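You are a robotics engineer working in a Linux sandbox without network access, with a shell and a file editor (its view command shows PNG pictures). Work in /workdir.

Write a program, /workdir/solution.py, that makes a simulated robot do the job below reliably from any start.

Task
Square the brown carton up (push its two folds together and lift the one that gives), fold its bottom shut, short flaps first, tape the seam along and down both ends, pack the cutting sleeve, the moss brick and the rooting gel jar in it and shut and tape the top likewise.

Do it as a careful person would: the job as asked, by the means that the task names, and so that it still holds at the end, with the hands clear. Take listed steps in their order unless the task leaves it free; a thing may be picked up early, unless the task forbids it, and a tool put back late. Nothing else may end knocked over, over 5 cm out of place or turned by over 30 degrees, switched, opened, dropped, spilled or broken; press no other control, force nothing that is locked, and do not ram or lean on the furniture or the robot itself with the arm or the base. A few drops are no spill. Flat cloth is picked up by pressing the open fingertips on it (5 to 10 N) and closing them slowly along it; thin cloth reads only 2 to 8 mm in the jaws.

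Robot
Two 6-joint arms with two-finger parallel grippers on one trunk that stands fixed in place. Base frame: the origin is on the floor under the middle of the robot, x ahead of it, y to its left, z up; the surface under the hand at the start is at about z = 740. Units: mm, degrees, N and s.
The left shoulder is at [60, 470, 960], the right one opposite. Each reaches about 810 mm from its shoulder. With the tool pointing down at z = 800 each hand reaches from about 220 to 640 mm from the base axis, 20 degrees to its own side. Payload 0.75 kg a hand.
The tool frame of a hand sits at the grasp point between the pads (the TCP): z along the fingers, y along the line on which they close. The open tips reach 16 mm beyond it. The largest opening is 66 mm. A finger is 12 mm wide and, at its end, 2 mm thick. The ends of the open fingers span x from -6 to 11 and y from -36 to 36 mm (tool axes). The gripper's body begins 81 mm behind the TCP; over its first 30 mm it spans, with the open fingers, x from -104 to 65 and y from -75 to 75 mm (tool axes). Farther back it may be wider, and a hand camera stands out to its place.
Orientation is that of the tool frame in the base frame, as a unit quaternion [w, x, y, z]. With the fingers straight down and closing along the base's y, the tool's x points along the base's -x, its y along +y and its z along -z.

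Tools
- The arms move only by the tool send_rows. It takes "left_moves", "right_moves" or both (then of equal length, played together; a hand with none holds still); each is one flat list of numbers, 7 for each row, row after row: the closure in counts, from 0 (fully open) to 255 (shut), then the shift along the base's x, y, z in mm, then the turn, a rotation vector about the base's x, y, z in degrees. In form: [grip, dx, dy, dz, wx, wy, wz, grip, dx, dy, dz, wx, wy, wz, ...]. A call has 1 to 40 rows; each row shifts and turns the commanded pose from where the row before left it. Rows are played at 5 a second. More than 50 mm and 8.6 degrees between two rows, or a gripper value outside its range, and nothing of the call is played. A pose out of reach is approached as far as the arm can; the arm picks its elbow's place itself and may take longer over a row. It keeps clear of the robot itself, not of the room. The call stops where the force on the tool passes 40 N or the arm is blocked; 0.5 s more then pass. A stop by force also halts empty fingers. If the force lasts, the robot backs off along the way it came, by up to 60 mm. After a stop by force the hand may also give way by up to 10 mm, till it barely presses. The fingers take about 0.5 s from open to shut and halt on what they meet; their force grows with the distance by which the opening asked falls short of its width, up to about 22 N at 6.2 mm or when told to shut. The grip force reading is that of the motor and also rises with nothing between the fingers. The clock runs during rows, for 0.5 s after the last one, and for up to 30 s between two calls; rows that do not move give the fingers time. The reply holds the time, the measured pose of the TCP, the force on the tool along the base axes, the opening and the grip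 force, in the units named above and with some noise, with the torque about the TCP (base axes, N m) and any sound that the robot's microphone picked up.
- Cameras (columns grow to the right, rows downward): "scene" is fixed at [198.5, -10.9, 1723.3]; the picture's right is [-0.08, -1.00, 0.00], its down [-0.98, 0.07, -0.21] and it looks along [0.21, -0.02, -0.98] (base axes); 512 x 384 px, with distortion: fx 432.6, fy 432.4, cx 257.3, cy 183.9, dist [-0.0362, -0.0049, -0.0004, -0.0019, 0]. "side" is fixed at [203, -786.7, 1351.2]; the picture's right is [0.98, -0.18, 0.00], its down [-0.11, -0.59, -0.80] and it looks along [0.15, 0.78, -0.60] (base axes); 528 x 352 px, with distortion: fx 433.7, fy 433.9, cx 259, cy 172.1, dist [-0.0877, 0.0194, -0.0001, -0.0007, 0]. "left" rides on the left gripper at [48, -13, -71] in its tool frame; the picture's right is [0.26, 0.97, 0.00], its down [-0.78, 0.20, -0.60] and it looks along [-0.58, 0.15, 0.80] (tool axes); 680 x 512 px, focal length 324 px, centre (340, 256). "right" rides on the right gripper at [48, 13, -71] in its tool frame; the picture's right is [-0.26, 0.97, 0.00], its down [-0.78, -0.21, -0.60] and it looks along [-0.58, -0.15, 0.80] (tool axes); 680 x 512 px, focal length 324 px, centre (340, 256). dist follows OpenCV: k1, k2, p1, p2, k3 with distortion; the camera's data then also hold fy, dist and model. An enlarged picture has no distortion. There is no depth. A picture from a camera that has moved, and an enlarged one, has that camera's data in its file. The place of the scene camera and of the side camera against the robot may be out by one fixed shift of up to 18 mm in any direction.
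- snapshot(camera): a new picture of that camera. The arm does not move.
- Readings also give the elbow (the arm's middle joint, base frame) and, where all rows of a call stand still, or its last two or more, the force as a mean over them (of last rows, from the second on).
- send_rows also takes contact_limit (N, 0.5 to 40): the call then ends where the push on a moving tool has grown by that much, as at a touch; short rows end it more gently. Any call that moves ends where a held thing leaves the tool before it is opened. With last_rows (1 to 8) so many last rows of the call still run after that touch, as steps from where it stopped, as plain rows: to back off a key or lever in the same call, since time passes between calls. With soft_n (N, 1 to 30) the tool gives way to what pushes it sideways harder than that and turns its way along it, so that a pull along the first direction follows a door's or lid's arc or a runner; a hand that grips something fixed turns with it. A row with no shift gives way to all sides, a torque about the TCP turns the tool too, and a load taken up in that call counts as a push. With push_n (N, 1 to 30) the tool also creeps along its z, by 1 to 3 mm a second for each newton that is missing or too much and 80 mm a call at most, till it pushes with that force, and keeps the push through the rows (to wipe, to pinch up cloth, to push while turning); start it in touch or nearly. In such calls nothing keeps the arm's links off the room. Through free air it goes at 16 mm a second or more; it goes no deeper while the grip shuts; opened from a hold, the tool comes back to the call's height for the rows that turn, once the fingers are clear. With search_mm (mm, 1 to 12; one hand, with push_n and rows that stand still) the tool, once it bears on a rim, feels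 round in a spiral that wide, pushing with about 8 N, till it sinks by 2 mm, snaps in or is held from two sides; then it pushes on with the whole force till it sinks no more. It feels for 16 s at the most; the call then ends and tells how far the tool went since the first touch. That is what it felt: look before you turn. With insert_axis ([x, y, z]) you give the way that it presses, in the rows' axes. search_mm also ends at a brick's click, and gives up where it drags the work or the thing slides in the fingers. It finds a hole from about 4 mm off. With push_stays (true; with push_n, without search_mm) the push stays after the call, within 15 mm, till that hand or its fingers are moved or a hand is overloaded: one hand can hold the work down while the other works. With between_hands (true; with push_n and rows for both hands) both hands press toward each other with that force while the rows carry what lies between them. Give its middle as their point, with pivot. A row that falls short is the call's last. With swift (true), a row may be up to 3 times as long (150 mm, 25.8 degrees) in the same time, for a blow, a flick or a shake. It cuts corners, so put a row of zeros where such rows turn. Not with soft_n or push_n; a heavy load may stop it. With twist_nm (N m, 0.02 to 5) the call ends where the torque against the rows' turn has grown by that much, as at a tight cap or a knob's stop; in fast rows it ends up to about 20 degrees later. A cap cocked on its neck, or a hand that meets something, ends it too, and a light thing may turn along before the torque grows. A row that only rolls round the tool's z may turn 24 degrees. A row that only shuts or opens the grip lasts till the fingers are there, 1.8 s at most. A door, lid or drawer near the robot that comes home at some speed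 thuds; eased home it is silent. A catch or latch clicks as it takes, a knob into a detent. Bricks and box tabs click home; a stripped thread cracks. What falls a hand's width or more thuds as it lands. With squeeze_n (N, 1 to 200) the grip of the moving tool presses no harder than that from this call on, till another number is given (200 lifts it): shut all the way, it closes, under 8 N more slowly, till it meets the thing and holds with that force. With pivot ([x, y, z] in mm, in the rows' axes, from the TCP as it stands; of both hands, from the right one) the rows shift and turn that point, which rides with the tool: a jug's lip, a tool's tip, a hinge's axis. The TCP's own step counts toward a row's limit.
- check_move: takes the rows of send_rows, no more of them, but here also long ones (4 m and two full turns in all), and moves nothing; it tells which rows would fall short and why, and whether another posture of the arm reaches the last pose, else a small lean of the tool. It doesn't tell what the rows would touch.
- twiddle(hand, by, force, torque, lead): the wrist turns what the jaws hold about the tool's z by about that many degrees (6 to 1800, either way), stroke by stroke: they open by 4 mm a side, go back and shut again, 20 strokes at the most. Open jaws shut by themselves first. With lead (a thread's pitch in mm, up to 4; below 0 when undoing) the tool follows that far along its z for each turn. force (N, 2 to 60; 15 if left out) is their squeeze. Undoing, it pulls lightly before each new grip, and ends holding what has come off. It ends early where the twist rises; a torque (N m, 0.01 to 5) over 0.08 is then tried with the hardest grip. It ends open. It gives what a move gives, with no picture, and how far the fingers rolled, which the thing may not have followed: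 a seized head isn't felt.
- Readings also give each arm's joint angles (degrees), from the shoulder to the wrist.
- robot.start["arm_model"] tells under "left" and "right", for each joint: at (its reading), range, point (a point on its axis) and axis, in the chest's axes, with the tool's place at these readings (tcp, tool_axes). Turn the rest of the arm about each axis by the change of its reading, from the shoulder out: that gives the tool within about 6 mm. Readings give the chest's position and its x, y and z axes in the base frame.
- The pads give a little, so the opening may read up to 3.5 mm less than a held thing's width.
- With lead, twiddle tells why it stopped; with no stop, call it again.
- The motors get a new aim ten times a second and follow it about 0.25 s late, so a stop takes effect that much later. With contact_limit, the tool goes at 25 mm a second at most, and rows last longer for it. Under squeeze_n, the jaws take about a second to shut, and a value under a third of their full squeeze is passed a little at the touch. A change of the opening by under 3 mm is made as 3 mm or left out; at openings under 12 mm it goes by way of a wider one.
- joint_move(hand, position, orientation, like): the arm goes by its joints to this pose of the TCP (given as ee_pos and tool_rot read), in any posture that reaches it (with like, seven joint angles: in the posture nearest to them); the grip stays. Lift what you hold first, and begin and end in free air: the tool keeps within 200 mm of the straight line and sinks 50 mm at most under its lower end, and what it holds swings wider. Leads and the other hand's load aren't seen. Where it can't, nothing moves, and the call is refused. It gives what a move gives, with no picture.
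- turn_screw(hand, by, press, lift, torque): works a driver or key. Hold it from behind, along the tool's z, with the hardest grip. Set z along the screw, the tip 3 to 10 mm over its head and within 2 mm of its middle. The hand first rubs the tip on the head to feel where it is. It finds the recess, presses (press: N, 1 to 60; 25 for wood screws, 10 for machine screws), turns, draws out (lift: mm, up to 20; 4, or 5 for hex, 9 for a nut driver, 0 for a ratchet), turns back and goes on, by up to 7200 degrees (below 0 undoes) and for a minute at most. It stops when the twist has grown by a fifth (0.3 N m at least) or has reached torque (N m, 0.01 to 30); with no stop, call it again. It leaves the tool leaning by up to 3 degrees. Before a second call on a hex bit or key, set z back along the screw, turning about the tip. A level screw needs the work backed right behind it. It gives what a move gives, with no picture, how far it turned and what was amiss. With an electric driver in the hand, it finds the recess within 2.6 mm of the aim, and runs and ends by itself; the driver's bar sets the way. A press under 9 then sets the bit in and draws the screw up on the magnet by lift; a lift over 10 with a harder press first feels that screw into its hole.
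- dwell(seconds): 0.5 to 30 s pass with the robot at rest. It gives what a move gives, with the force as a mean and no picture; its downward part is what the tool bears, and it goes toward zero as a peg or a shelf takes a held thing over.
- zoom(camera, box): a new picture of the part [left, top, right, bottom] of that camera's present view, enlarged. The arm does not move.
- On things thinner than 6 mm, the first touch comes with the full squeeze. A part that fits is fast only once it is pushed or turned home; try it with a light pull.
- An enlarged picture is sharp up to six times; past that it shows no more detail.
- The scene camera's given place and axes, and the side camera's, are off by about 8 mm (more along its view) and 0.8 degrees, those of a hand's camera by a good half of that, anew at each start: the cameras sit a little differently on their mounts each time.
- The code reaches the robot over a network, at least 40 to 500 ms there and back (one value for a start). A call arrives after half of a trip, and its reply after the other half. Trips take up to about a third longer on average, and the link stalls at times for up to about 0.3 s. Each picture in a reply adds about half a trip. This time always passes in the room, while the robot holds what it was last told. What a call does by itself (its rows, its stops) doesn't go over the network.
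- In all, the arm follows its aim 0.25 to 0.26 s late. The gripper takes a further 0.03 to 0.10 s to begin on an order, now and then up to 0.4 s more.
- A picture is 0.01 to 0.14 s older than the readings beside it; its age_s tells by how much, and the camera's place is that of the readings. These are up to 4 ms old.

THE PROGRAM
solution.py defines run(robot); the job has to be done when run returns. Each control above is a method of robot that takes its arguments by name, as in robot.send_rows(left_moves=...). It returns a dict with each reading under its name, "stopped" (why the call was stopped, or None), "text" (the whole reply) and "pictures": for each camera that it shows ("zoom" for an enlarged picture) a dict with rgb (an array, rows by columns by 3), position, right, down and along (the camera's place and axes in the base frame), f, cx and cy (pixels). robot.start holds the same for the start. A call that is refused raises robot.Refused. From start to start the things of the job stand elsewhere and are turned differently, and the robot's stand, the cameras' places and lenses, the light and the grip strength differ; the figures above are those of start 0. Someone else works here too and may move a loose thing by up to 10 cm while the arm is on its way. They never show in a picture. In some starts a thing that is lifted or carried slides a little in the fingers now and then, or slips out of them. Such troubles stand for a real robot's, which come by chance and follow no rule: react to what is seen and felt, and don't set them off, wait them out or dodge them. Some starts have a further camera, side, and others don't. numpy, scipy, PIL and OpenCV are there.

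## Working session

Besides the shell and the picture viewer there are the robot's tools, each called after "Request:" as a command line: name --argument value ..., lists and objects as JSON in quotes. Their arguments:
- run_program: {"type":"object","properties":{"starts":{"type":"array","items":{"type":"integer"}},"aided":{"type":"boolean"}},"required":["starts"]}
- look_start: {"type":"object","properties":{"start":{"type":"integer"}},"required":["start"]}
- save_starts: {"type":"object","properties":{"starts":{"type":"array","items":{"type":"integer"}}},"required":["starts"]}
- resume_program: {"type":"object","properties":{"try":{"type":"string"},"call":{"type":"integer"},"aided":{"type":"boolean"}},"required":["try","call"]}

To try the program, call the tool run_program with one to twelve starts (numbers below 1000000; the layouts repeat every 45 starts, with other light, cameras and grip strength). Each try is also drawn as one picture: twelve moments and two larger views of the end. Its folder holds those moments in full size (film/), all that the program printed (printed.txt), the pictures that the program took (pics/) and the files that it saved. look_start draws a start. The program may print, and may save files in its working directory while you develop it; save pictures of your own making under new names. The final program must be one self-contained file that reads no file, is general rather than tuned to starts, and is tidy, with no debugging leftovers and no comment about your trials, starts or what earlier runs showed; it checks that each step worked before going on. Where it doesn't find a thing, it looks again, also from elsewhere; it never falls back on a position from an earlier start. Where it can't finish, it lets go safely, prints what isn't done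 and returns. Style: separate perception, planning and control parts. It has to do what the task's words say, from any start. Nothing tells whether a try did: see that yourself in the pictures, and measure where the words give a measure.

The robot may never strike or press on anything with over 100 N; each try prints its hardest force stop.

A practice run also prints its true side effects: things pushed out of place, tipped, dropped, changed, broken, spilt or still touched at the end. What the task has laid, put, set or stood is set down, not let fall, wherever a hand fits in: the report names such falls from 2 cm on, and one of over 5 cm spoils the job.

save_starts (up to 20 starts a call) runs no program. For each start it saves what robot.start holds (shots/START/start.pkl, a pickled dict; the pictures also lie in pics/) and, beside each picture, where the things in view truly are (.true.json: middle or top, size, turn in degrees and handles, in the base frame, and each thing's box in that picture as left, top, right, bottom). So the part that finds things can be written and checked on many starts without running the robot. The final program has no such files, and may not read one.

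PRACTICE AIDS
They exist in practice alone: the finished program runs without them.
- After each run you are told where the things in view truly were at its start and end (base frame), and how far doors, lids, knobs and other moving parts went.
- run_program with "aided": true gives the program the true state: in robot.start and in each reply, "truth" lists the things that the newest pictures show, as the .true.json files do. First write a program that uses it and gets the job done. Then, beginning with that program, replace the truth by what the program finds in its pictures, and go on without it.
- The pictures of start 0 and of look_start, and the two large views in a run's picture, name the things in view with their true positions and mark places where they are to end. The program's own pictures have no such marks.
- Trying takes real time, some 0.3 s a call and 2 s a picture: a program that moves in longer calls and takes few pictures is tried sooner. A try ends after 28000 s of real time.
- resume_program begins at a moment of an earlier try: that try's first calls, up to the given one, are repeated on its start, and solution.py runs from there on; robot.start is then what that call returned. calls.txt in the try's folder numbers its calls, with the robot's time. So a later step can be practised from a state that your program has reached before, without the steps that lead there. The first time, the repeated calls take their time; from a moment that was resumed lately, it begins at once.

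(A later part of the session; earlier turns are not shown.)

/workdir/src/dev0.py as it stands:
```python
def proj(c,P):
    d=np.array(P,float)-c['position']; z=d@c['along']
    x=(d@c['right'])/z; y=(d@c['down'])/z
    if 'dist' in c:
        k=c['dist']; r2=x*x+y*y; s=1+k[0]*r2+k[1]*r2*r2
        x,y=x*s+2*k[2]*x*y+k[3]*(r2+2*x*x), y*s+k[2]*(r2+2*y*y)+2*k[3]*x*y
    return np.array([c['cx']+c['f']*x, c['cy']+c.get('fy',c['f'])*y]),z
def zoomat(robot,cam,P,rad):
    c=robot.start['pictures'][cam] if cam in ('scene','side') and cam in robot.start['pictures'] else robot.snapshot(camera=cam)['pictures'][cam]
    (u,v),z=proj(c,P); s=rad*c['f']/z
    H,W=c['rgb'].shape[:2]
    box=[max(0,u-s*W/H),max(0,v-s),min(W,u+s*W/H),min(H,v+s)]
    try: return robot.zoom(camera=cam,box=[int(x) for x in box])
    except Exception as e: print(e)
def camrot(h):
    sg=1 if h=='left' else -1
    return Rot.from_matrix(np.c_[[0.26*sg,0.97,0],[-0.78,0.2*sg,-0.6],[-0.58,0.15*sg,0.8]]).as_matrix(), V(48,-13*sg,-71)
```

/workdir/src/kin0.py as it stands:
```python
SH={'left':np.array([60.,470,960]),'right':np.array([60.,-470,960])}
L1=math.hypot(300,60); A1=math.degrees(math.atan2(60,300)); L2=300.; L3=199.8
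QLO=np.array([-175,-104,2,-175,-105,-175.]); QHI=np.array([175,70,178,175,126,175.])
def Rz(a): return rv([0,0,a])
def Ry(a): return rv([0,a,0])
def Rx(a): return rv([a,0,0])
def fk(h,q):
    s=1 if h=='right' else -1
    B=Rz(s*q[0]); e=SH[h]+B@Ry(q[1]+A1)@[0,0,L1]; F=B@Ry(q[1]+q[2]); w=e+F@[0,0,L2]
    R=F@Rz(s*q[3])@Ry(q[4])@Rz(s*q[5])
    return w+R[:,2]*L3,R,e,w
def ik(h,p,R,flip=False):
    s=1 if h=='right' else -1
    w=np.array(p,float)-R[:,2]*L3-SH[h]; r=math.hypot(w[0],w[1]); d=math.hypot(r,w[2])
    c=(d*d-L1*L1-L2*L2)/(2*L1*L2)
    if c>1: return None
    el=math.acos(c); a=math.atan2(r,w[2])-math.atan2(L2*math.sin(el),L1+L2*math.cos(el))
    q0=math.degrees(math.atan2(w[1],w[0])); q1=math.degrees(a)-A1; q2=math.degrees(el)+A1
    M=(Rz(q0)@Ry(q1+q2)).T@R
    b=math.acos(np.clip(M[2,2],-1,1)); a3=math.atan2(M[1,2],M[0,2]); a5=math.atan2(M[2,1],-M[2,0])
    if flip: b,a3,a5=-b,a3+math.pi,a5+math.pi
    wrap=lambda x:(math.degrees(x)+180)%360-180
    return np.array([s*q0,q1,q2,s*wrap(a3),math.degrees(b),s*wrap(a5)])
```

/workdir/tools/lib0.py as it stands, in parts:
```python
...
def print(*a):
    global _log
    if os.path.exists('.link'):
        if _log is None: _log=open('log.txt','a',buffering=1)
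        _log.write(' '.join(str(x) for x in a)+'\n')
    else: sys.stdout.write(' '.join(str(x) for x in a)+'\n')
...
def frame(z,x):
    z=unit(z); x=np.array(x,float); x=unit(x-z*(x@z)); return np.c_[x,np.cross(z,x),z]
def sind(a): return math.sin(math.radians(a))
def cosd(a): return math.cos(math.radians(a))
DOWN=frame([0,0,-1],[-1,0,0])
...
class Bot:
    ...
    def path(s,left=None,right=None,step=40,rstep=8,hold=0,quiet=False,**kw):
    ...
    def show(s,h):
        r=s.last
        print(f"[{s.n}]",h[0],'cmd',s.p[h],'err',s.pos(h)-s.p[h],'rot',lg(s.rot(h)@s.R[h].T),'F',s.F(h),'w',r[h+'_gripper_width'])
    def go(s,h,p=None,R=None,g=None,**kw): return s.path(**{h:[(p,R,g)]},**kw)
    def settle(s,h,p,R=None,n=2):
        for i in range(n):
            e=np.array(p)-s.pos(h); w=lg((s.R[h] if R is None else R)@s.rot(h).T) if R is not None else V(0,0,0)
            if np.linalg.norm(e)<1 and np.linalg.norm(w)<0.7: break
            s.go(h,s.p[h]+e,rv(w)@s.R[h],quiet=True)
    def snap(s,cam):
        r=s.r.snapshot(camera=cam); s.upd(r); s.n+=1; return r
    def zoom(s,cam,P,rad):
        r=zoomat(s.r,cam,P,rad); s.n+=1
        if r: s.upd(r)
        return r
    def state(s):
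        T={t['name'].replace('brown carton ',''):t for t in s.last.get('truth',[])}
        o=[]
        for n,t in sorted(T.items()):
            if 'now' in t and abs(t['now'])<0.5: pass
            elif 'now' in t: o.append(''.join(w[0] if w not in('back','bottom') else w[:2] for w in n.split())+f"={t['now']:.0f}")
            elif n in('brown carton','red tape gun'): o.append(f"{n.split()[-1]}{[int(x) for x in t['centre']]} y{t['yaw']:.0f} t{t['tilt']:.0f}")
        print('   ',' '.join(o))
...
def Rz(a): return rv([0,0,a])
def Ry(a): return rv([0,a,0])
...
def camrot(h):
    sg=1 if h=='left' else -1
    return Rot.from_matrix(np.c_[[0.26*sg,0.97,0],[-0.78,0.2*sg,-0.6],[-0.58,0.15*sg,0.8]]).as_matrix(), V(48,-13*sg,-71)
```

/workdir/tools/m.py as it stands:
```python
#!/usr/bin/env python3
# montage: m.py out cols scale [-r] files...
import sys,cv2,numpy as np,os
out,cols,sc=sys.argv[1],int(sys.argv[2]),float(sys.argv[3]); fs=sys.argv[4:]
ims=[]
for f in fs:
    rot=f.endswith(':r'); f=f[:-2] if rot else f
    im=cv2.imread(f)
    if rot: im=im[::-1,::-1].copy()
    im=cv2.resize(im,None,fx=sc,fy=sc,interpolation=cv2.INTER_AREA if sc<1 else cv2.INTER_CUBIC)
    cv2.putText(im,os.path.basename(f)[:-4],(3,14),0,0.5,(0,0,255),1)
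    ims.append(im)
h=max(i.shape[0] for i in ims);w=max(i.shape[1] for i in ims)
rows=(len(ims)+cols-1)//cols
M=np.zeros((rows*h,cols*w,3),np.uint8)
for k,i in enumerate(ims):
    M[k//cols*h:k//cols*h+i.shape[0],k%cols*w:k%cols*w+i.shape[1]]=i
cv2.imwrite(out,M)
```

View /workdir/start0/pics/000_scene.png

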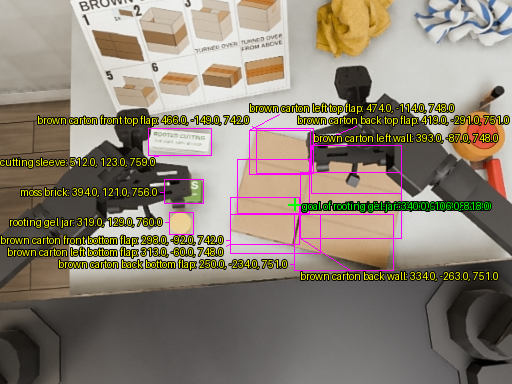

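```bash
cd /workdir && cat > /tmp/a.py <<'E'
import sys; sys.path.insert(0,'/workdir/tools')
from lib0 import *
np.set_printoptions(precision=2, suppress=True, linewidth=200)
for run in ('018_start43','018_start9'):
    D=pickle.load(open(f'runs/{run}/D.pkl','rb'))
    for h in H:
        d=[x for x in D if x[0]==h]
        qc=np.array([x[1] for x in d]); qm=np.array([x[2] for x in d])
        dq=np.diff(qc,axis=0); e=(qm-qc)[1:]
        print(run,h)
        for j in range(6):
            m=np.abs(dq[:,j])>1.5
            s=np.sign(dq[m,j])
            A=np.c_[s,np.ones(m.sum())]
            c,res,_,_=np.linalg.lstsq(A,e[m,j],rcond=None)
            print('  j',j,'n',m.sum(),'delta',c[0].round(2),'off',c[1].round(2),'resid',np.std(e[m,j]-A@c).round(2), 'raw',np.std(e[m,j]).round(2))
D=pickle.load(open(f'runs/018_start43/D.pkl','rb'))
d=[x for x in D if x[0]=='left']
for a,b in zip(d[:24],d[1:25]): print((b[1]-a[1]).round(1), (b[2]-b[1]).round(2), b[3])
E
python /tmp/a.py
```

```text
018_start43 left
  j 0 n 44 delta -0.11 off -0.22 resid 0.25 raw 0.28
  j 1 n 52 delta -0.8 off -0.09 resid 0.54 raw 0.97
  j 2 n 61 delta -0.35 off -0.3 resid 0.27 raw 0.44
  j 3 n 76 delta -0.23 off 0.07 resid 0.73 raw 0.76
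  j 4 n 74 delta -0.18 off 0.2 resid 0.27 raw 0.33
  j 5 n 76 delta -0.01 off -0.55 resid 0.97 raw 0.97
018_start43 right
  j 0 n 44 delta -0.16 off -0.24 resid 0.32 raw 0.36
  j 1 n 51 delta -1.05 off 0.55 resid 0.7 raw 1.24
  j 2 n 63 delta -0.27 off -0.75 resid 0.67 raw 0.72
  j 3 n 76 delta -0.24 off 0.27 resid 0.72 raw 0.76
  j 4 n 76 delta -0.15 off 0.66 resid 0.4 raw 0.43
  j 5 n 75 delta -0.16 off -0.47 resid 0.71 raw 0.73
018_start9 left
  j 0 n 44 delta -0.09 off -0.1 resid 0.24 raw 0.25
  j 1 n 52 delta -0.82 off 0.01 resid 0.52 raw 0.97
  j 2 n 61 delta -0.3 off 0.17 resid 0.31 raw 0.43
  j 3 n 76 delta -0.24 off -0.26 resid 0.54 raw 0.59
  j 4 n 74 delta -0.2 off 0.02 resid 0.36 raw 0.42
  j 5 n 76 delta -0.06 off -0.29 resid 0.68 raw 0.69
018_start9 right
  j 0 n 44 delta -0.18 off -0.39 resid 0.23 raw 0.29
  j 1 n 51 delta -1.05 off 0.14 resid 0.74 raw 1.27
  j 2 n 63 delta -0.38 off -0.41 resid 0.65 raw 0.75
  j 3 n 76 delta -0.23 off 0.66 resid 0.61 raw 0.66
  j 4 n 76 delta -0.13 off 0.89 resid 0.65 raw 0.66
  j 5 n 75 delta -0.12 off -0.72 resid 0.63 raw 0.65
[ 1.2 -1.6  3.5 -4.9 -4.   3.4] [-0.59  0.29 -0.75  1.28  0.39 -2.18] [ 6.3 -3.6 -0.7]
[-0.9 -1.9  3.1  3.6  2.4 -4.4] [-0.23 -0.14 -0.69  0.91  0.08 -1.74] [ 6.5 -4.5 -2.2]
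[-2.3 -2.3 -2.2 -2.5 -1.5  3.8] [-0.28 -0.06  0.22  1.36  0.2  -2.3 ] [-0.7 -1.2 -3.1]
[-0.8  1.9  3.3 -4.4  4.6  3.8] [-0.28 -1.78 -0.78  1.16 -0.2  -2.31] [ 1.5 -0.1  2.7]
[-0.8  1.2  2.1 -1.9  3.7 -2.8] [-0.42 -1.69 -0.76  1.03 -0.01 -1.98] [ 0.3 -0.8  2.5]
[ 0.9  1.2 -2.9 -3.9 -2.  -2.8] [-0.5  -1.79  0.36  0.97 -0.06 -1.76] [-6.5  3.4  0.6]
[-1.3 -1.3 -2.5 -4.9 -4.2 -4.3] [-0.3  -0.5  -0.08  1.67  0.05 -2.59] [-2.5  0.5 -2.8]
[ 2.1  1.7 -1.4  4.9  2.9 -2.5] [-0.6  -1.57  0.13  1.2  -0.46 -2.06] [-5.2  4.7 -1.5]
[-1.3  1.4  3.4  2.2  5.   4.2] [-0.21 -1.71 -0.62  0.89 -0.32 -2.31] [ 1.7 -1.2  3.2]
[ 2.3  0.8  1.8 -5.   2.4 -4.5] [-0.54 -1.79 -0.71  1.29 -0.33 -2.24] [0.8 0.5 2.4]
[  8.3  -0.5 -27.3  65.3   0.8  20.9] [-0.32 -0.12  0.17 -0.03  0.6  -0.1 ] [-4.5  4.6 -2.1]
[ 2.1 -1.7  2.5  1.6 -2.2  3.9] [-0.33  0.75 -0.48 -0.15  0.36  0.13] [ 7.3 -5.6  1. ]
[-1.7 -1.5 -3.4 -4.8  4.3 -3.9] [-0.04  0.89  0.02  0.09  0.07  0.29] [-1.1 -0.5 -5.9]
[ 1.9 -1.8  1.1 -3.   3.9  2. ] [-0.43  0.9  -0.82  0.2   0.07 -0.16] [ 4.4 -5.1  0.7]
[ 2.4  2.1  1.9 -2.  -2.9 -2.7] [-0.36 -1.16 -0.3   0.26  0.13  0.23] [ 0.2 -0.5  3.8]
[ 2.2  2.1  3.3  3.8 -3.9 -2.1] [-0.23 -1.09 -0.49 -0.39  0.45  0.5 ] [ 2.3 -0.4  3.8]
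[ 1.6 -1.5 -2.5  4.9 -3.1  4.4] [-0.25  0.4  -0.03 -0.37  0.75  0.17] [-0.9  2.7 -2.2]
[-1.  -2.5 -1.1 -2.8  1.7 -3.7] [ 0.04  0.67  0.33  0.01 -0.25  0.61] [-0.6  0.3 -4.7]
[-2.2  1.1  2.6 -2.2  2.4  3.2] [-0.05 -0.39 -0.66 -0.   -0.    0.08] [ 0.7 -1.5  0.5]
[-1.8 -1.6 -1.1 -4.4  1.7 -4.4] [-0.11  1.13 -0.22  0.12  0.32  0.27] [-0.9  0.1 -4.3]
[ 1.5 -1.  -3.4 -3.9  4.4  2.8] [-0.51  0.8   0.    0.23  0.   -0.38] [-0.6  1.6 -4.4]
[ -0.9  10.3   5.5 -33.2  -3.1 -27.4] [-0.35 -1.01 -0.9   1.    0.36 -1.21] [ 0.9 -1.6  3.2]
[ 1.1  1.3  2.4 -2.9 -2.7  4.9] [-0.68 -1.13 -0.78  1.21  0.19 -1.92] [-0.3 -0.6  2.4]
[-2.   1.3 -2.3 -2.4 -2.9 -3.4] [-0.39 -1.02  0.13  1.12  0.16 -1.55] [-6.2  4.  -1.3]
```

```bash
cd /workdir && cat shots/43/pics/*scene*.true.json | head -c 6000; ls runs; ls exp
```

```text
{"time_s": 0.0, "things": [{"name": "brown carton", "centre": [430.0, -145.0, 742.0], "size": [220.0, 101.0, 4.0], "yaw": -90.0, "tilt": 0, "foot_top_z": [740.0, 743.0], "box": [238, 210, 326, 256]}, {"name": "cutting sleeve", "centre": [560.0, 120.0, 759.0], "size": [140.0, 42.0, 38.0], "yaw": -90.0, "tilt": 0, "foot_top_z": [740.0, 778.0], "box": [113, 222, 154, 270]}, {"name": "brown carton inside", "top": [385.0, -145.0, 818.0], "size": [208.0, 138.0], "yaw": -90.0}, {"name": "moss brick", "centre": [460.0, 120.0, 756.0], "size": [85.0, 52.0, 32.0], "yaw": -90.0, "tilt": 0, "foot_top_z": [740.0, 772.0], "box": [195, 257, 210, 283]}, {"name": "rooting gel jar", "centre": [360.0, 120.0, 760.0], "size": [48.0, 48.0, 40.0], "yaw": -90.0, "tilt": 0, "foot_top_z": [740.0, 780.0], "box": [206, 290, 233, 325]}, {"name": "brown carton front bottom flap", "centre": [341.0, -145.0, 742.0], "handles": [[311.0, -109.0, 742.0]], "moves": "turns", "axis": [0.0, 1.0, 0.0], "pivot": [379.0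, -145.0, 742.0], "now": 0.0, "shut_open": [90.0, 0.0], "box": [275, 211, 373, 279]}, {"name": "brown carton left bottom flap", "centre": [345.0, -110.0, 748.0], "handles": [[315.0, -134.0, 749.0]], "moves": "turns", "axis": [0.0, -1.0, 0.03], "pivot": [383.0, -110.0, 748.0], "now": 0.0, "shut_open": [90.0, 0.0], "box": [274, 210, 351, 276]}, {"name": "brown carton back bottom flap", "centre": [341.0, -295.0, 751.0], "handles": [[311.0, -331.0, 751.0]], "moves": "turns", "axis": [0.0, -1.0, 0.0], "pivot": [379.0, -295.0, 751.0], "now": 0.0, "shut_open": [90.0, 0.0], "box": [325, 160, 414, 231]}, {"name": "brown carton left wall", "centre": [430.0, -110.0, 748.0], "moves": "turns", "axis": [-1.0, 0.0, 0.0], "pivot": [430.0, -185.0, 749.0], "now": 2.0, "shut_open": [90.0, 0.0], "box": [239, 186, 322, 253]}, {"name": "brown carton back wall", "centre": [430.0, -295.0, 751.0], "moves": "turns", "axis": [-1.0, 0.0, 0.0], "pivot": [430.0, -405.0, 749.0], "now": 178.0, "shut_open": [90.0, 0.0], "box": [288, 138, 386, 211]}, {"name": "brown carton front top flap", "centre": [519.0, -145.0, 742.0], "handles": [[549.0, -145.0, 742.0]], "moves": "turns", "axis": [0.0, -1.0, 0.0], "pivot": [481.0, -145.0, 742.0], "now": 0.0, "shut_open": [90.0, 0.0], "box": [223, 178, 288, 224]}, {"name": "brown carton left top flap", "centre": [515.0, -110.0, 748.0], "handles": [[545.0, -110.0, 748.0]], "moves": "turns", "axis": [0.0, 1.0, -0.03], "pivot": [477.0, -110.0, 748.0], "now": 0.0, "shut_open": [90.0, 0.0], "box": [221, 174, 288, 225]}, {"name": "brown carton back top flap", "centre": [519.0, -295.0, 751.0], "handles": [[549.0, -295.0, 751.0]], "moves": "turns", "axis": [0.0, 1.0, 0.0], "pivot": [481.0, -295.0, 751.0], "now": 0.0, "shut_open": [90.0, 0.0], "box": [274, 127, 351, 184]}, {"name":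 "red tape gun", "centre": [470.0, -560.0, 769.0], "size": [307.0, 125.0, 58.0], "yaw": 0.0, "tilt": 0, "foot_top_z": [740.0, 798.0], "handles": [[376.0, -577.0, 769.0]], "box": [362, 80, 455, 138]}]}002_start1
005_start17
006_start43
007_start43
008_start2
009_start43
010_start43
011_start43
012_start43
013_start43
014_start43
015_start43
016_start43
017_start43
018_start43
018_start9
e1.py
e2.py
e3.py
e4.py
e5.py
```

```bash
cd /workdir && ls view | head -50; ls runs/006_start43 runs/006_start43/pics | head -40; cat mk.sh tools/last.sh; cat exp/e1.py
```

```text
a.png
m0.png
m1.png
m2.png
m3.png
runs/006_start43:
calls.txt
film
film.png
pics
printed.txt
solution.py

runs/006_start43/pics:
000_left.json
000_left.png
000_right.json
000_right.png
000_scene.json
000_scene.png
000_side.json
000_side.png
002_left.json
002_left.png
003_zoom.json
003_zoom.png
007_right.json
007_right.png
009_right.json
009_right.png
011_right.json
011_right.png
012_scene.json
012_scene.png
013_side.json
013_side.png
#!/bin/bash
cd /workdir; cat src/base0.py src/kin0.py src/dev0.py > tools/lib0.py; cat tools/lib0.py "$@" > solution.py
#!/bin/bash
# last.sh [cols] [scale] : log and montage of the newest run
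cd /workdir; R=$(ls -d runs/* | sort -V | tail -1); echo $R; cat $R/log.txt 2>/dev/null; grep -A12 Traceback $R/printed.txt
F=$(ls $R/pics/*.png | grep -v /000_); [ -n "$F" ] && tools/m.py view/a.png ${1:-3} ${2:-0.7} $F
def run(robot):
    b=Bot(robot); b.state()
    RL=frame([0,-sind(25),-cosd(25)],[0,1,0]); RR=frame([0,sind(25),-cosd(25)],[-1,0,0])
    tipR=V(0,-33,16)
    def pr(tip,R): return V(*tip)-R@tipR
    b.path(left=[([430,-18,900],RL,0)],right=[(pr([430,-418,900],RR),RR,0)])
    b.path(left=[([430,-18,775],RL,0)],right=[(pr([430,-418,760],RR),RR,0)])
    b.go('left',[430,-18,735],step=4,contact_limit=5); b.show('left')
    b.go('right',pr([430,-418,720],RR),step=4,contact_limit=5); b.show('right'); print('tip',b.pos('right')+b.rot('right')@tipR)
    b.zoom('scene',[430,-220,760],200)
    for i in range(5):
        b.go('right',b.p['right']+[0,6,0],step=3); b.state()
    b.zoom('scene',[430,-220,760],200);b.snap('left');b.snap('right')
    for i in range(8):
        b.go('right',b.p['right']+[0,1+i*0.7,10],step=4); b.state()
    b.zoom('scene',[430,-220,760],200);b.snap('left');b.snap('right')
```

```bash
cd /workdir && cat > exp/e6.py <<'E'
def gun(b):
    t=b.truth['red tape gun']; print('  gun',t['centre'],t['yaw'],t['tilt'],t.get('handles'),t['foot_top_z'])
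def run(robot):
    b=Bot(robot); b.state()
    b.go('right',[376,-577,900],DOWN,0)
    b.snap('right')
    b.go('right',[376,-577,769],DOWN,0); b.settle('right',[376,-577,767],DOWN); b.show('right')
    b.go('right',g=255,hold=4); gun(b); print(b.last['text'][:1500])
    b.snap('right')
    b.go('right',b.p['right']+[0,0,60],step=10,hold=2); gun(b); print(b.last['right_ft_torque'])
    b.snap('right'); b.snap('scene'); b.snap('side')
    b.go('right',b.p['right']+[0,0,150],step=20,hold=2); gun(b); print(b.last['right_ft_torque'])
    b.snap('right'); b.snap('scene'); b.snap('side')
E
./mk.sh exp/e6.py
```

```text
(no output)
```

Request:
run_program --starts '[43]' --aided true

```text
start 43: the program ran to its end; ended at 14 s after 15 calls; force stops 0; side effects: tape gun is still touched; picture: runs/019_start43/film.png
truly, at the start (base frame, mm): brown carton middle [430.0, -145.0, 742.0], turned -90.0 degrees; cutting sleeve middle [560.0, 120.0, 759.0], turned -90.0 degrees; brown carton inside top [385.0, -145.0, 818.0], turned -90.0 degrees; moss brick middle [460.0, 120.0, 756.0], turned -90.0 degrees; rooting gel jar middle [360.0, 120.0, 760.0], turned -90.0 degrees; brown carton front bottom flap middle [341.0, -145.0, 742.0], turned to 0.0 degrees (shut 90.0, open 0.0); brown carton left bottom flap middle [345.0, -110.0, 748.0], turned to 0.0 degrees (shut 90.0, open 0.0); brown carton back bottom flap middle [341.0, -295.0, 751.0], turned to 0.0 degrees (shut 90.0, open 0.0); brown carton left wall middle [430.0, -110.0, 748.0], turned to 2.0 degrees (shut 90.0, open 0.0); brown carton back wall middle [430.0, -295.0, 751.0], turned to 178.0 degrees (shut 90.0, open 0.0); brown carton front top flap middle [519.0, -145.0, 742.0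], turned to 0.0 degrees (shut 90.0, open 0.0); brown carton left top flap middle [515.0, -110.0, 748.0], turned to 0.0 degrees (shut 90.0, open 0.0); brown carton back top flap middle [519.0, -295.0, 751.0], turned to 0.0 degrees (shut 90.0, open 0.0); red tape gun middle [470.0, -560.0, 769.0], turned 0.0 degrees
truly, at the end (base frame, mm): brown carton middle [430.0, -145.0, 742.0], turned -90.0 degrees; cutting sleeve middle [560.0, 120.0, 759.0], turned -90.0 degrees; brown carton inside top [385.0, -145.0, 818.0], turned -90.0 degrees; moss brick middle [460.0, 120.0, 756.0], turned -90.0 degrees; rooting gel jar middle [360.0, 120.0, 760.0], turned -90.0 degrees; red tape gun middle [439.0, -559.0, 877.0], turned -2.0 degrees; brown carton left bottom flap middle [345.0, -110.0, 748.0], turned to 0.0 degrees (shut 90.0, open 0.0); brown carton right bottom flap middle [345.0, -330.0, 744.0], turned to -0.0 degrees (shut 90.0, open 0.0); brown carton right wall middle [430.0, -330.0, 744.0], turned to 2.0 degrees (shut 90.0, open 0.0); brown carton left wall middle [430.0, -110.0, 748.0], turned to 2.0 degrees (shut 90.0, open 0.0); brown carton front bottom flap middle [341.0, -145.0, 742.0], turned to 0.0 degrees (shut 90.0, open 0.0); brown carton back bottom flap middle [341.0, -295.0, 751.0], turned to 0.0 degrees (shut 90.0, open 0.0); brown carton back wall middle [430.0, -295.0, 751.0], turned to 178.0 degrees (shut 90.0, open 0.0); brown carton right top flap middle [515.0, -330.0, 744.0], turned to -0.0 degrees (shut 90.0, open 0.0); brown carton left top flap middle [515.0, -110.0, 748.0], turned to 0.0 degrees (shut 90.0, open 0.0); brown carton back top flap middle [519.0, -295.0, 751.0], turned to 0.0 degrees (shut 90.0, open 0.0)
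truly, parts that move: brown carton front bottom flap turns from 90 (shut) to 0 (open) degrees: 0 at the start, 0 to 0 on the way, 0 at the end; brown carton left bottom flap turns from 90 (shut) to 0 (open) degrees: 0 at the start, 0 to 0 on the way, 0 at the end; brown carton back bottom flap turns from 90 (shut) to 0 (open) degrees: 0 at the start, 0 to 0 on the way, 0 at the end; brown carton left wall turns from 90 (shut) to 0 (open) degrees: 2 at the start, 2 to 2 on the way, 2 at the end; brown carton back wall turns from 90 (shut) to 0 (open) degrees: 178 at the start, 178 to 178 on the way, 178 at the end; brown carton front top flap turns from 90 (shut) to 0 (open) degrees: 0 at the start, 0 to 0 on the way, 0 at the end; brown carton left top flap turns from 90 (shut) to 0 (open) degrees: 0 at the start, 0 to 0 on the way, 0 at the end; brown carton back top flap turns from 90 (shut) to 0 (open) degrees: 0 at the start, 0 to 0 on the way, 0 at the end
```

```bash
cd /workdir && tools/last.sh 3 0.7
```

```text
runs/019_start43
    baw=178 carton[430, -145, 742] y-90 t0 lw=2 gun[470, -560, 769] y0 t0
[1] r cmd [ 376. -577.  900.] err [-3.1  4.   4. ] rot [1.  0.  0.2] F [-7.4  2.4  0.3] w 66.0
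[3] r cmd [ 376. -577.  769.] err [0.6 0.5 8.9] rot [ 0.8 -0.8  0.1] F [ 2.  -0.9  2.8] w 66.0
[5] r cmd [ 377.7 -577.6  760.3] err [-3.8  1.1  4. ] rot [ 1.1 -0.1  0.1] F [-6.6  1.7  2.8] w 66.0
[6] r cmd [ 377.7 -577.6  760.3] err [-3.2  1.5  4.1] rot [ 1.  -0.1  0.2] F [-4.7  1.9  1.6] w 21.8
  gun [470.0, -559.0, 769.0] -1.0 0 [[376.0, -575.0, 769.0]] [740.0, 798.0]
time_s: 7.7
left_ee_pos: [343.2, 88.9, 1001.0]
left_tool_rot: [-0.003, 0.001, 1.0, 0.007]
left_wrist_force: [0.2, -1.3, 0.4]
left_mean force: [0.91, -0.65, 0.56]
left_ft_torque: [0.12, 0.15, -0.01]
left_gripper_width: 66.0
left_grip_force: 0.1
left_joint angles: [53.5, 24.4, 0.0, 67.2, -0.2, 89.3, 53.3]
left_elbow: [166.0, 327.1, 1209.0]
right_ee_pos: [374.5, -576.1, 764.4]
right_tool_rot: [-0.004, -0.001, 1.0, 0.0]
right_wrist_force: [-4.7, 1.9, 1.6]
right_mean force: [-4.71, 1.65, 1.59]
right_ft_torque: [0.06, -0.28, 0.0]
right_gripper_width: 21.8
right_grip_force: 20.9
right_joint angles: [-18.5, 22.2, 0.0, 124.5, -0.3, 33.8, -18.5]
right_elbow: [219.8, -524.0, 1214.8]
right joints allow a turn about the tool's z of: [190.0, -150.0]
chest position: [-0.1, 0.1, 960.1]
chest axes: [[1.0, 0.0, 0.0], [0.0, 1.0, 0.0], [0.0, 0.0, 1.0]]
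[8] r cmd [ 377.7 -577.6  820.3] err [-9.6  3.6 -9.3] rot [1.6 1.9 0.2] F [ 0.1 -0.4 -8.9] w 21.8
  gun [464.0, -558.0, 796.0] -2.0 11 [[372.0, -573.0, 814.0]] [739.0, 854.0]
[-0.2, -0.02, 0.03]
[12] r cmd [ 377.7 -577.6  970.3] err [ -2.5   1.2 -10.4] rot [1.6 2.1 0.2] F [ 1.3 -1.1 -8.3] w 21.8
  gun [439.0, -559.0, 877.0] -2.0 55 [[385.0, -575.0, 953.0]] [734.0, 1019.0]
[-0.16, 0.01, 0.03]
```

View /workdir/view/a.png

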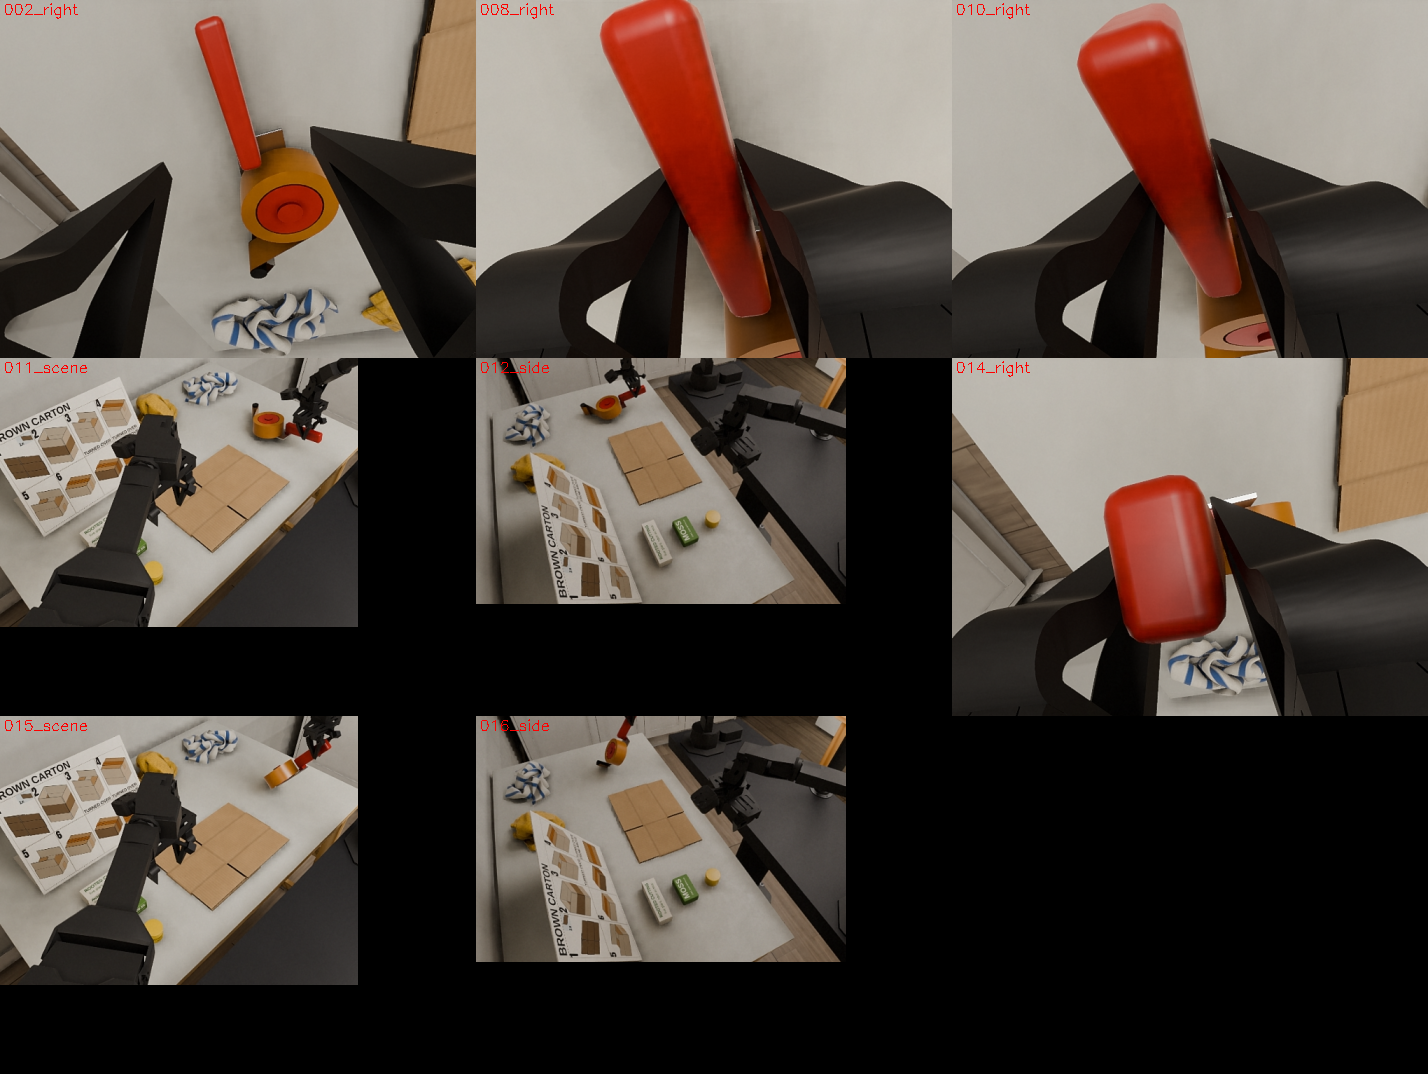

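```bash
cd /workdir && cat > exp/e7.py <<'E'
def gun(b):
    t=b.truth['red tape gun']; print('  gun',t['centre'],t['yaw'],t['tilt'],t.get('handles'),t['foot_top_z'])
def run(robot):
    b=Bot(robot); b.state()
    b.go('right',[350,-577,900],DOWN,0,quiet=True)
    b.go('right',[350,-577,769],DOWN,0,quiet=True); b.settle('right',[350,-577,774],DOWN); b.show('right')
    b.go('right',g=255,hold=4); gun(b)
    p0=b.p['right'].copy()
    for a in (20,40,60,75):
        b.go('right',p0+[260*(1-cosd(a))*0.8,0,260*sind(a)],step=15,quiet=True); gun(b)
    b.go('right',[480,-500,1100],step=15,hold=3); gun(b)
    b.go('right',[430,-250,1100],step=15,hold=3); gun(b)
    b.snap('right'); b.snap('scene'); b.snap('side')
    Rc,pc=camrot('left')
    C=frame([0,-1,-0.25],[-1,0,0]); R=C@Rc.T
    R=frame([0,-1,-0.6],[0,0,-1])
    b.go('left',[430,-60,930],R)
    for yaw in (0,90,180):
        b.go('right',R=Rz(-yaw)@DOWN,hold=5,quiet=True); gun(b)
        b.snap('left'); b.zoom('left',[430,-250,860],70)
E
./mk.sh exp/e7.py
```

```text
(no output)
```

Request:
run_program --starts '[43]' --aided true

```text
start 43: the program ran to its end; ended at 35 s after 27 calls; force stops 0; side effects: tape gun is still touched; picture: runs/020_start43/film.png
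truly, at the start (base frame, mm): brown carton middle [430.0, -145.0, 742.0], turned -90.0 degrees; cutting sleeve middle [560.0, 120.0, 759.0], turned -90.0 degrees; brown carton inside top [385.0, -145.0, 818.0], turned -90.0 degrees; moss brick middle [460.0, 120.0, 756.0], turned -90.0 degrees; rooting gel jar middle [360.0, 120.0, 760.0], turned -90.0 degrees; brown carton front bottom flap middle [341.0, -145.0, 742.0], turned to 0.0 degrees (shut 90.0, open 0.0); brown carton left bottom flap middle [345.0, -110.0, 748.0], turned to 0.0 degrees (shut 90.0, open 0.0); brown carton back bottom flap middle [341.0, -295.0, 751.0], turned to 0.0 degrees (shut 90.0, open 0.0); brown carton left wall middle [430.0, -110.0, 748.0], turned to 2.0 degrees (shut 90.0, open 0.0); brown carton back wall middle [430.0, -295.0, 751.0], turned to 178.0 degrees (shut 90.0, open 0.0); brown carton front top flap middle [519.0, -145.0, 742.0], turned to 0.0 degrees (shut 90.0, open 0.0); brown carton left top flap middle [515.0, -110.0, 748.0], turned to 0.0 degrees (shut 90.0, open 0.0); brown carton back top flap middle [519.0, -295.0, 751.0], turned to 0.0 degrees (shut 90.0, open 0.0); red tape gun middle [470.0, -560.0, 769.0], turned 0.0 degrees
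truly, at the end (base frame, mm): brown carton middle [430.0, -145.0, 742.0], turned -90.0 degrees; cutting sleeve middle [560.0, 120.0, 759.0], turned -90.0 degrees; brown carton inside top [385.0, -145.0, 818.0], turned -90.0 degrees; moss brick middle [460.0, 120.0, 756.0], turned -90.0 degrees; rooting gel jar middle [360.0, 120.0, 760.0], turned -90.0 degrees; red tape gun middle [409.0, -291.0, 969.0], turned -144.0 degrees; brown carton left wall middle [430.0, -110.0, 748.0], turned to 2.0 degrees (shut 90.0, open 0.0); brown carton left top flap middle [515.0, -110.0, 748.0], turned to 0.0 degrees (shut 90.0, open 0.0); brown carton left bottom flap middle [345.0, -110.0, 748.0], turned to 0.0 degrees (shut 90.0, open 0.0); brown carton front top flap middle [519.0, -145.0, 742.0], turned to 0.0 degrees (shut 90.0, open 0.0); brown carton front bottom flap middle [341.0, -145.0, 742.0], turned to 0.0 degrees (shut 90.0, open 0.0); brown carton back wall middle [430.0, -295.0, 751.0], turned to 178.0 degrees (shut 90.0, open 0.0); brown carton back top flap middle [519.0, -295.0, 751.0], turned to 0.0 degrees (shut 90.0, open 0.0); brown carton back bottom flap middle [341.0, -295.0, 751.0], turned to 0.0 degrees (shut 90.0, open 0.0); carton leaflet middle [760.0, 50.0, 873.0], turned -90.0 degrees
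truly, parts that move: brown carton front bottom flap turns from 90 (shut) to 0 (open) degrees: 0 at the start, 0 to 0 on the way, 0 at the end; brown carton left bottom flap turns from 90 (shut) to 0 (open) degrees: 0 at the start, 0 to 0 on the way, 0 at the end; brown carton back bottom flap turns from 90 (shut) to 0 (open) degrees: 0 at the start, 0 to 0 on the way, 0 at the end; brown carton left wall turns from 90 (shut) to 0 (open) degrees: 2 at the start, 2 to 2 on the way, 2 at the end; brown carton back wall turns from 90 (shut) to 0 (open) degrees: 178 at the start, 178 to 178 on the way, 178 at the end; brown carton front top flap turns from 90 (shut) to 0 (open) degrees: 0 at the start, 0 to 0 on the way, 0 at the end; brown carton left top flap turns from 90 (shut) to 0 (open) degrees: 0 at the start, 0 to 0 on the way, 0 at the end; brown carton back top flap turns from 90 (shut) to 0 (open) degrees: 0 at the start, 0 to 0 on the way, 0 at the end
```

```bash
cd /workdir && tools/last.sh 3 0.7
```

```text
runs/020_start43
    baw=178 carton[430, -145, 742] y-90 t0 lw=2 gun[470, -560, 769] y0 t0
[4] r cmd [ 349.  -577.2  766.1] err [-0.7  0.2  6.2] rot [ 0.8 -0.8 -0. ] F [-2.2  0.6  1.9] w 66.0
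[5] r cmd [ 349.  -577.2  766.1] err [-1.2  0.6  6.1] rot [ 0.9 -0.7 -0. ] F [-2.  -0.4  3.2] w 21.8
  gun [470.0, -559.0, 769.0] -1.0 0 [[376.0, -576.0, 769.0]] [740.0, 798.0]
  gun [472.0, -559.0, 809.0] -1.0 16 [[381.0, -574.0, 834.0]] [738.0, 879.0]
  gun [497.0, -560.0, 847.0] -1.0 34 [[419.0, -576.0, 899.0]] [736.0, 957.0]
  gun [521.0, -561.0, 878.0] -2.0 57 [[469.0, -576.0, 957.0]] [734.0, 1023.0]
  gun [549.0, -561.0, 889.0] -2.0 69 [[515.0, -578.0, 976.0]] [735.0, 1042.0]
[10] r cmd [ 480. -500. 1100.] err [  5.9  -2.2 -19.8] rot [ 0.9  3.  -0.1] F [ 0.5 -1.3 -9.4] w 21.8
  gun [523.0, -487.0, 950.0] -4.0 74 [[497.0, -502.0, 1040.0]] [794.0, 1106.0]
[11] r cmd [ 430. -250. 1100.] err [ 1.5 -1.3 -2.8] rot [0.1 0.5 0.1] F [-10.4  -7.1 -10.7] w 21.8
  gun [472.0, -242.0, 967.0] -8.0 73 [[445.0, -255.0, 1057.0]] [810.0, 1125.0]
[15] l cmd [430. -60. 930.] err [-2.7  2.9 -1. ] rot [ 0.7  1.3 -0.6] F [-8.8  6.5  0.4] w 66.0
  gun [475.0, -239.0, 964.0] -7.0 73 [[447.0, -253.0, 1053.0]] [807.0, 1121.0]
  gun [445.0, -293.0, 963.0] -98.0 73 [[431.0, -265.0, 1052.0]] [806.0, 1120.0]
  gun [408.0, -291.0, 969.0] -144.0 72 [[422.0, -260.0, 1058.0]] [813.0, 1125.0]
```

View /workdir/view/a.png

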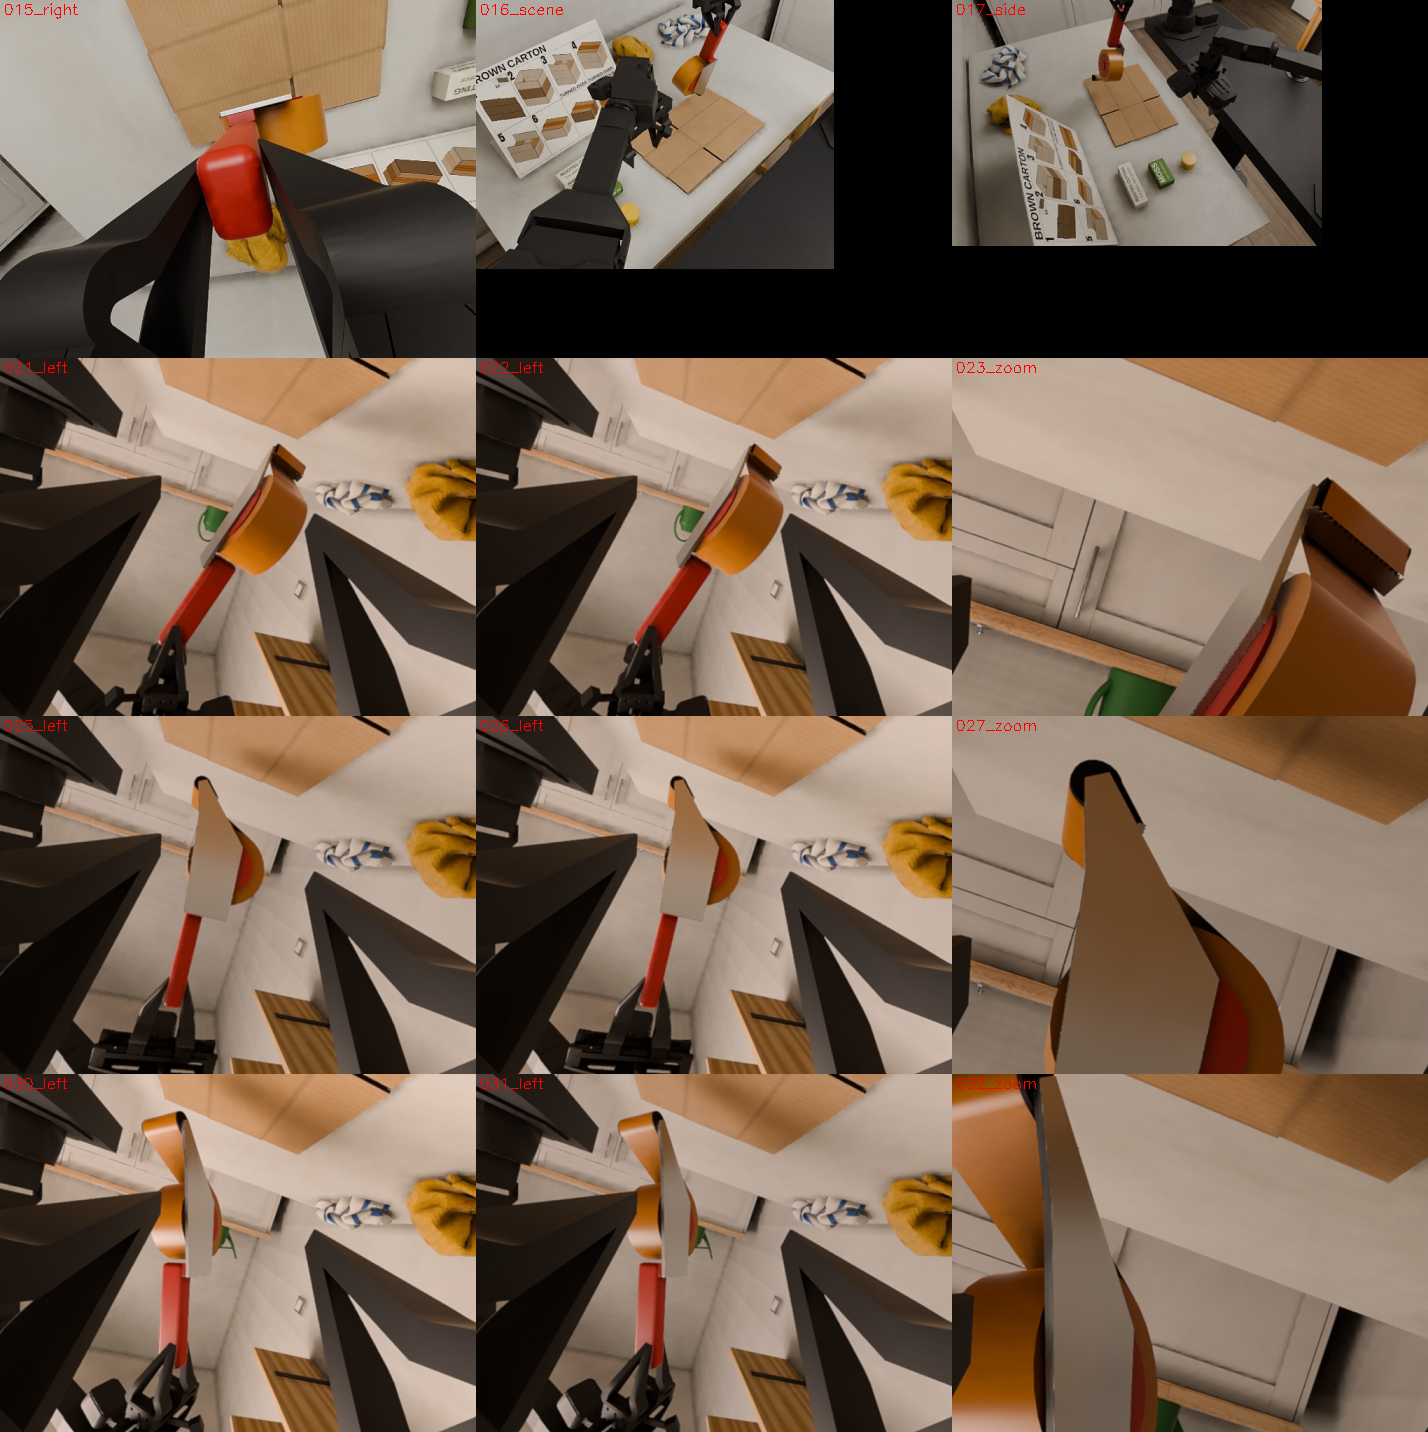

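```bash
cd /workdir && cat runs/020_start43/calls.txt | cut -c1-100 | head -16; cat > exp/e8.py <<'E'
def gun(b):
    t=b.truth['red tape gun']; print('  gun',t['centre'],t['yaw'],t['tilt'],t.get('handles'),t['foot_top_z'], [n for n in b.truth if 'tape' in n], b.last['text'].count('\n'))
def run(robot):
    b=Bot(robot); b.g['right']=255; b.state()
    b.go('right',[430,-150,1100],Ry(-17)@DOWN,hold=4); b.snap('scene'); gun(b)
    b.go('right',[430,-150,1080],DOWN,hold=4); gun(b)
    b.path(left=[([400,-40,950],frame([0,-1,-1.2],[-1,0,0]),255)])
    b.go('left',[400,-60,770],step=20)
    b.go('left',[400,-60,745],step=5)
    b.go('right',[430,-230,1040],hold=2); gun(b)
    b.go('right',[430,-230,1000],step=5,hold=2); gun(b)
    b.snap('side'); b.snap('left')
    for i in range(5):
        b.go('right',b.p['right']+[0,-20,0],step=6); gun(b); b.state()
    b.snap('side'); b.snap('left'); b.snap('right')
    for i in range(3):
        b.go('right',b.p['right']+[0,-10,20],step=6); gun(b); b.state()
    b.snap('side'); b.snap('left'); b.zoom('scene',[430,-280,800],120)
    print(b.last['text'])
E
./mk.sh exp/e8.py
```

```text
1 2.6 s send_rows
2 4.0 s send_rows
3 4.8 s send_rows
4 5.6 s send_rows
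5 7.4 s send_rows
6 9.2 s send_rows
7 11.0 s send_rows
8 12.8 s send_rows
9 14.2 s send_rows
10 16.9 s send_rows
11 21.5 s send_rows
12 21.7 s snapshot
13 21.9 s snapshot
14 22.1 s snapshot
15 25.6 s send_rows
16 27.4 s send_rows
```

Request:
resume_program --try "020_start43" --call 11 --aided true

```text
start 43: the program ran to its end; ended at 48 s after 25 calls; force stops 0; side effects: swap carton left is still touched; tape gun is still touched; picture: runs/021_start43/film.png
truly, at the start (base frame, mm): brown carton middle [430.0, -145.0, 742.0], turned -90.0 degrees; cutting sleeve middle [560.0, 120.0, 759.0], turned -90.0 degrees; brown carton inside top [385.0, -145.0, 818.0], turned -90.0 degrees; moss brick middle [460.0, 120.0, 756.0], turned -90.0 degrees; rooting gel jar middle [360.0, 120.0, 760.0], turned -90.0 degrees; brown carton front bottom flap middle [341.0, -145.0, 742.0], turned to 0.0 degrees (shut 90.0, open 0.0); brown carton left bottom flap middle [345.0, -110.0, 748.0], turned to 0.0 degrees (shut 90.0, open 0.0); brown carton back bottom flap middle [341.0, -295.0, 751.0], turned to 0.0 degrees (shut 90.0, open 0.0); brown carton left wall middle [430.0, -110.0, 748.0], turned to 2.0 degrees (shut 90.0, open 0.0); brown carton back wall middle [430.0, -295.0, 751.0], turned to 178.0 degrees (shut 90.0, open 0.0); brown carton front top flap middle [519.0, -145.0, 742.0], turned to 0.0 degrees (shut 90.0, open 0.0); brown carton left top flap middle [515.0, -110.0, 748.0], turned to 0.0 degrees (shut 90.0, open 0.0); brown carton back top flap middle [519.0, -295.0, 751.0], turned to 0.0 degrees (shut 90.0, open 0.0); red tape gun middle [470.0, -560.0, 769.0], turned 0.0 degrees
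truly, at the end (base frame, mm): brown carton middle [433.0, -150.0, 742.0], turned -91.0 degrees; cutting sleeve middle [560.0, 120.0, 759.0], turned -90.0 degrees; brown carton inside top [389.0, -150.0, 818.0], turned -91.0 degrees; moss brick middle [460.0, 120.0, 756.0], turned -90.0 degrees; rooting gel jar middle [360.0, 120.0, 760.0], turned -90.0 degrees; brown carton left wall middle [434.0, -115.0, 748.0], turned to 2.0 degrees (shut 90.0, open 0.0); brown carton left bottom flap middle [349.0, -115.0, 748.0], turned to 0.0 degrees (shut 90.0, open 0.0); brown carton front bottom flap middle [344.0, -150.0, 742.0], turned to 0.0 degrees (shut 90.0, open 0.0); brown carton left top flap middle [519.0, -116.0, 748.0], turned to 0.0 degrees (shut 90.0, open 0.0); brown carton front top flap middle [522.0, -151.0, 742.0], turned to 0.0 degrees (shut 90.0, open 0.0); red tape gun middle [433.0, -355.0, 910.0], turned -104.0 degrees; brown carton back wall middle [432.0, -300.0, 751.0], turned to 178.0 degrees (shut 90.0, open 0.0); brown carton back bottom flap middle [343.0, -299.0, 751.0], turned to 0.0 degrees (shut 90.0, open 0.0); brown carton back top flap middle [521.0, -301.0, 751.0], turned to 0.0 degrees (shut 90.0, open 0.0); carton leaflet middle [760.0, 50.0, 873.0], turned -90.0 degrees
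truly, parts that move: brown carton front bottom flap turns from 90 (shut) to 0 (open) degrees: 0 at the start, 0 to 0 on the way, 0 at the end; brown carton left bottom flap turns from 90 (shut) to 0 (open) degrees: 0 at the start, 0 to 0 on the way, 0 at the end; brown carton back bottom flap turns from 90 (shut) to 0 (open) degrees: 0 at the start, 0 to 0 on the way, 0 at the end; brown carton left wall turns from 90 (shut) to 0 (open) degrees: 2 at the start, 2 to 2 on the way, 2 at the end; brown carton back wall turns from 90 (shut) to 0 (open) degrees: 178 at the start, 178 to 178 on the way, 178 at the end; brown carton front top flap turns from 90 (shut) to 0 (open) degrees: 0 at the start, 0 to 0 on the way, 0 at the end; brown carton left top flap turns from 90 (shut) to 0 (open) degrees: 0 at the start, 0 to 0 on the way, 0 at the end; brown carton back top flap turns from 90 (shut) to 0 (open) degrees: 0 at the start, 0 to 0 on the way, 0 at the end
```

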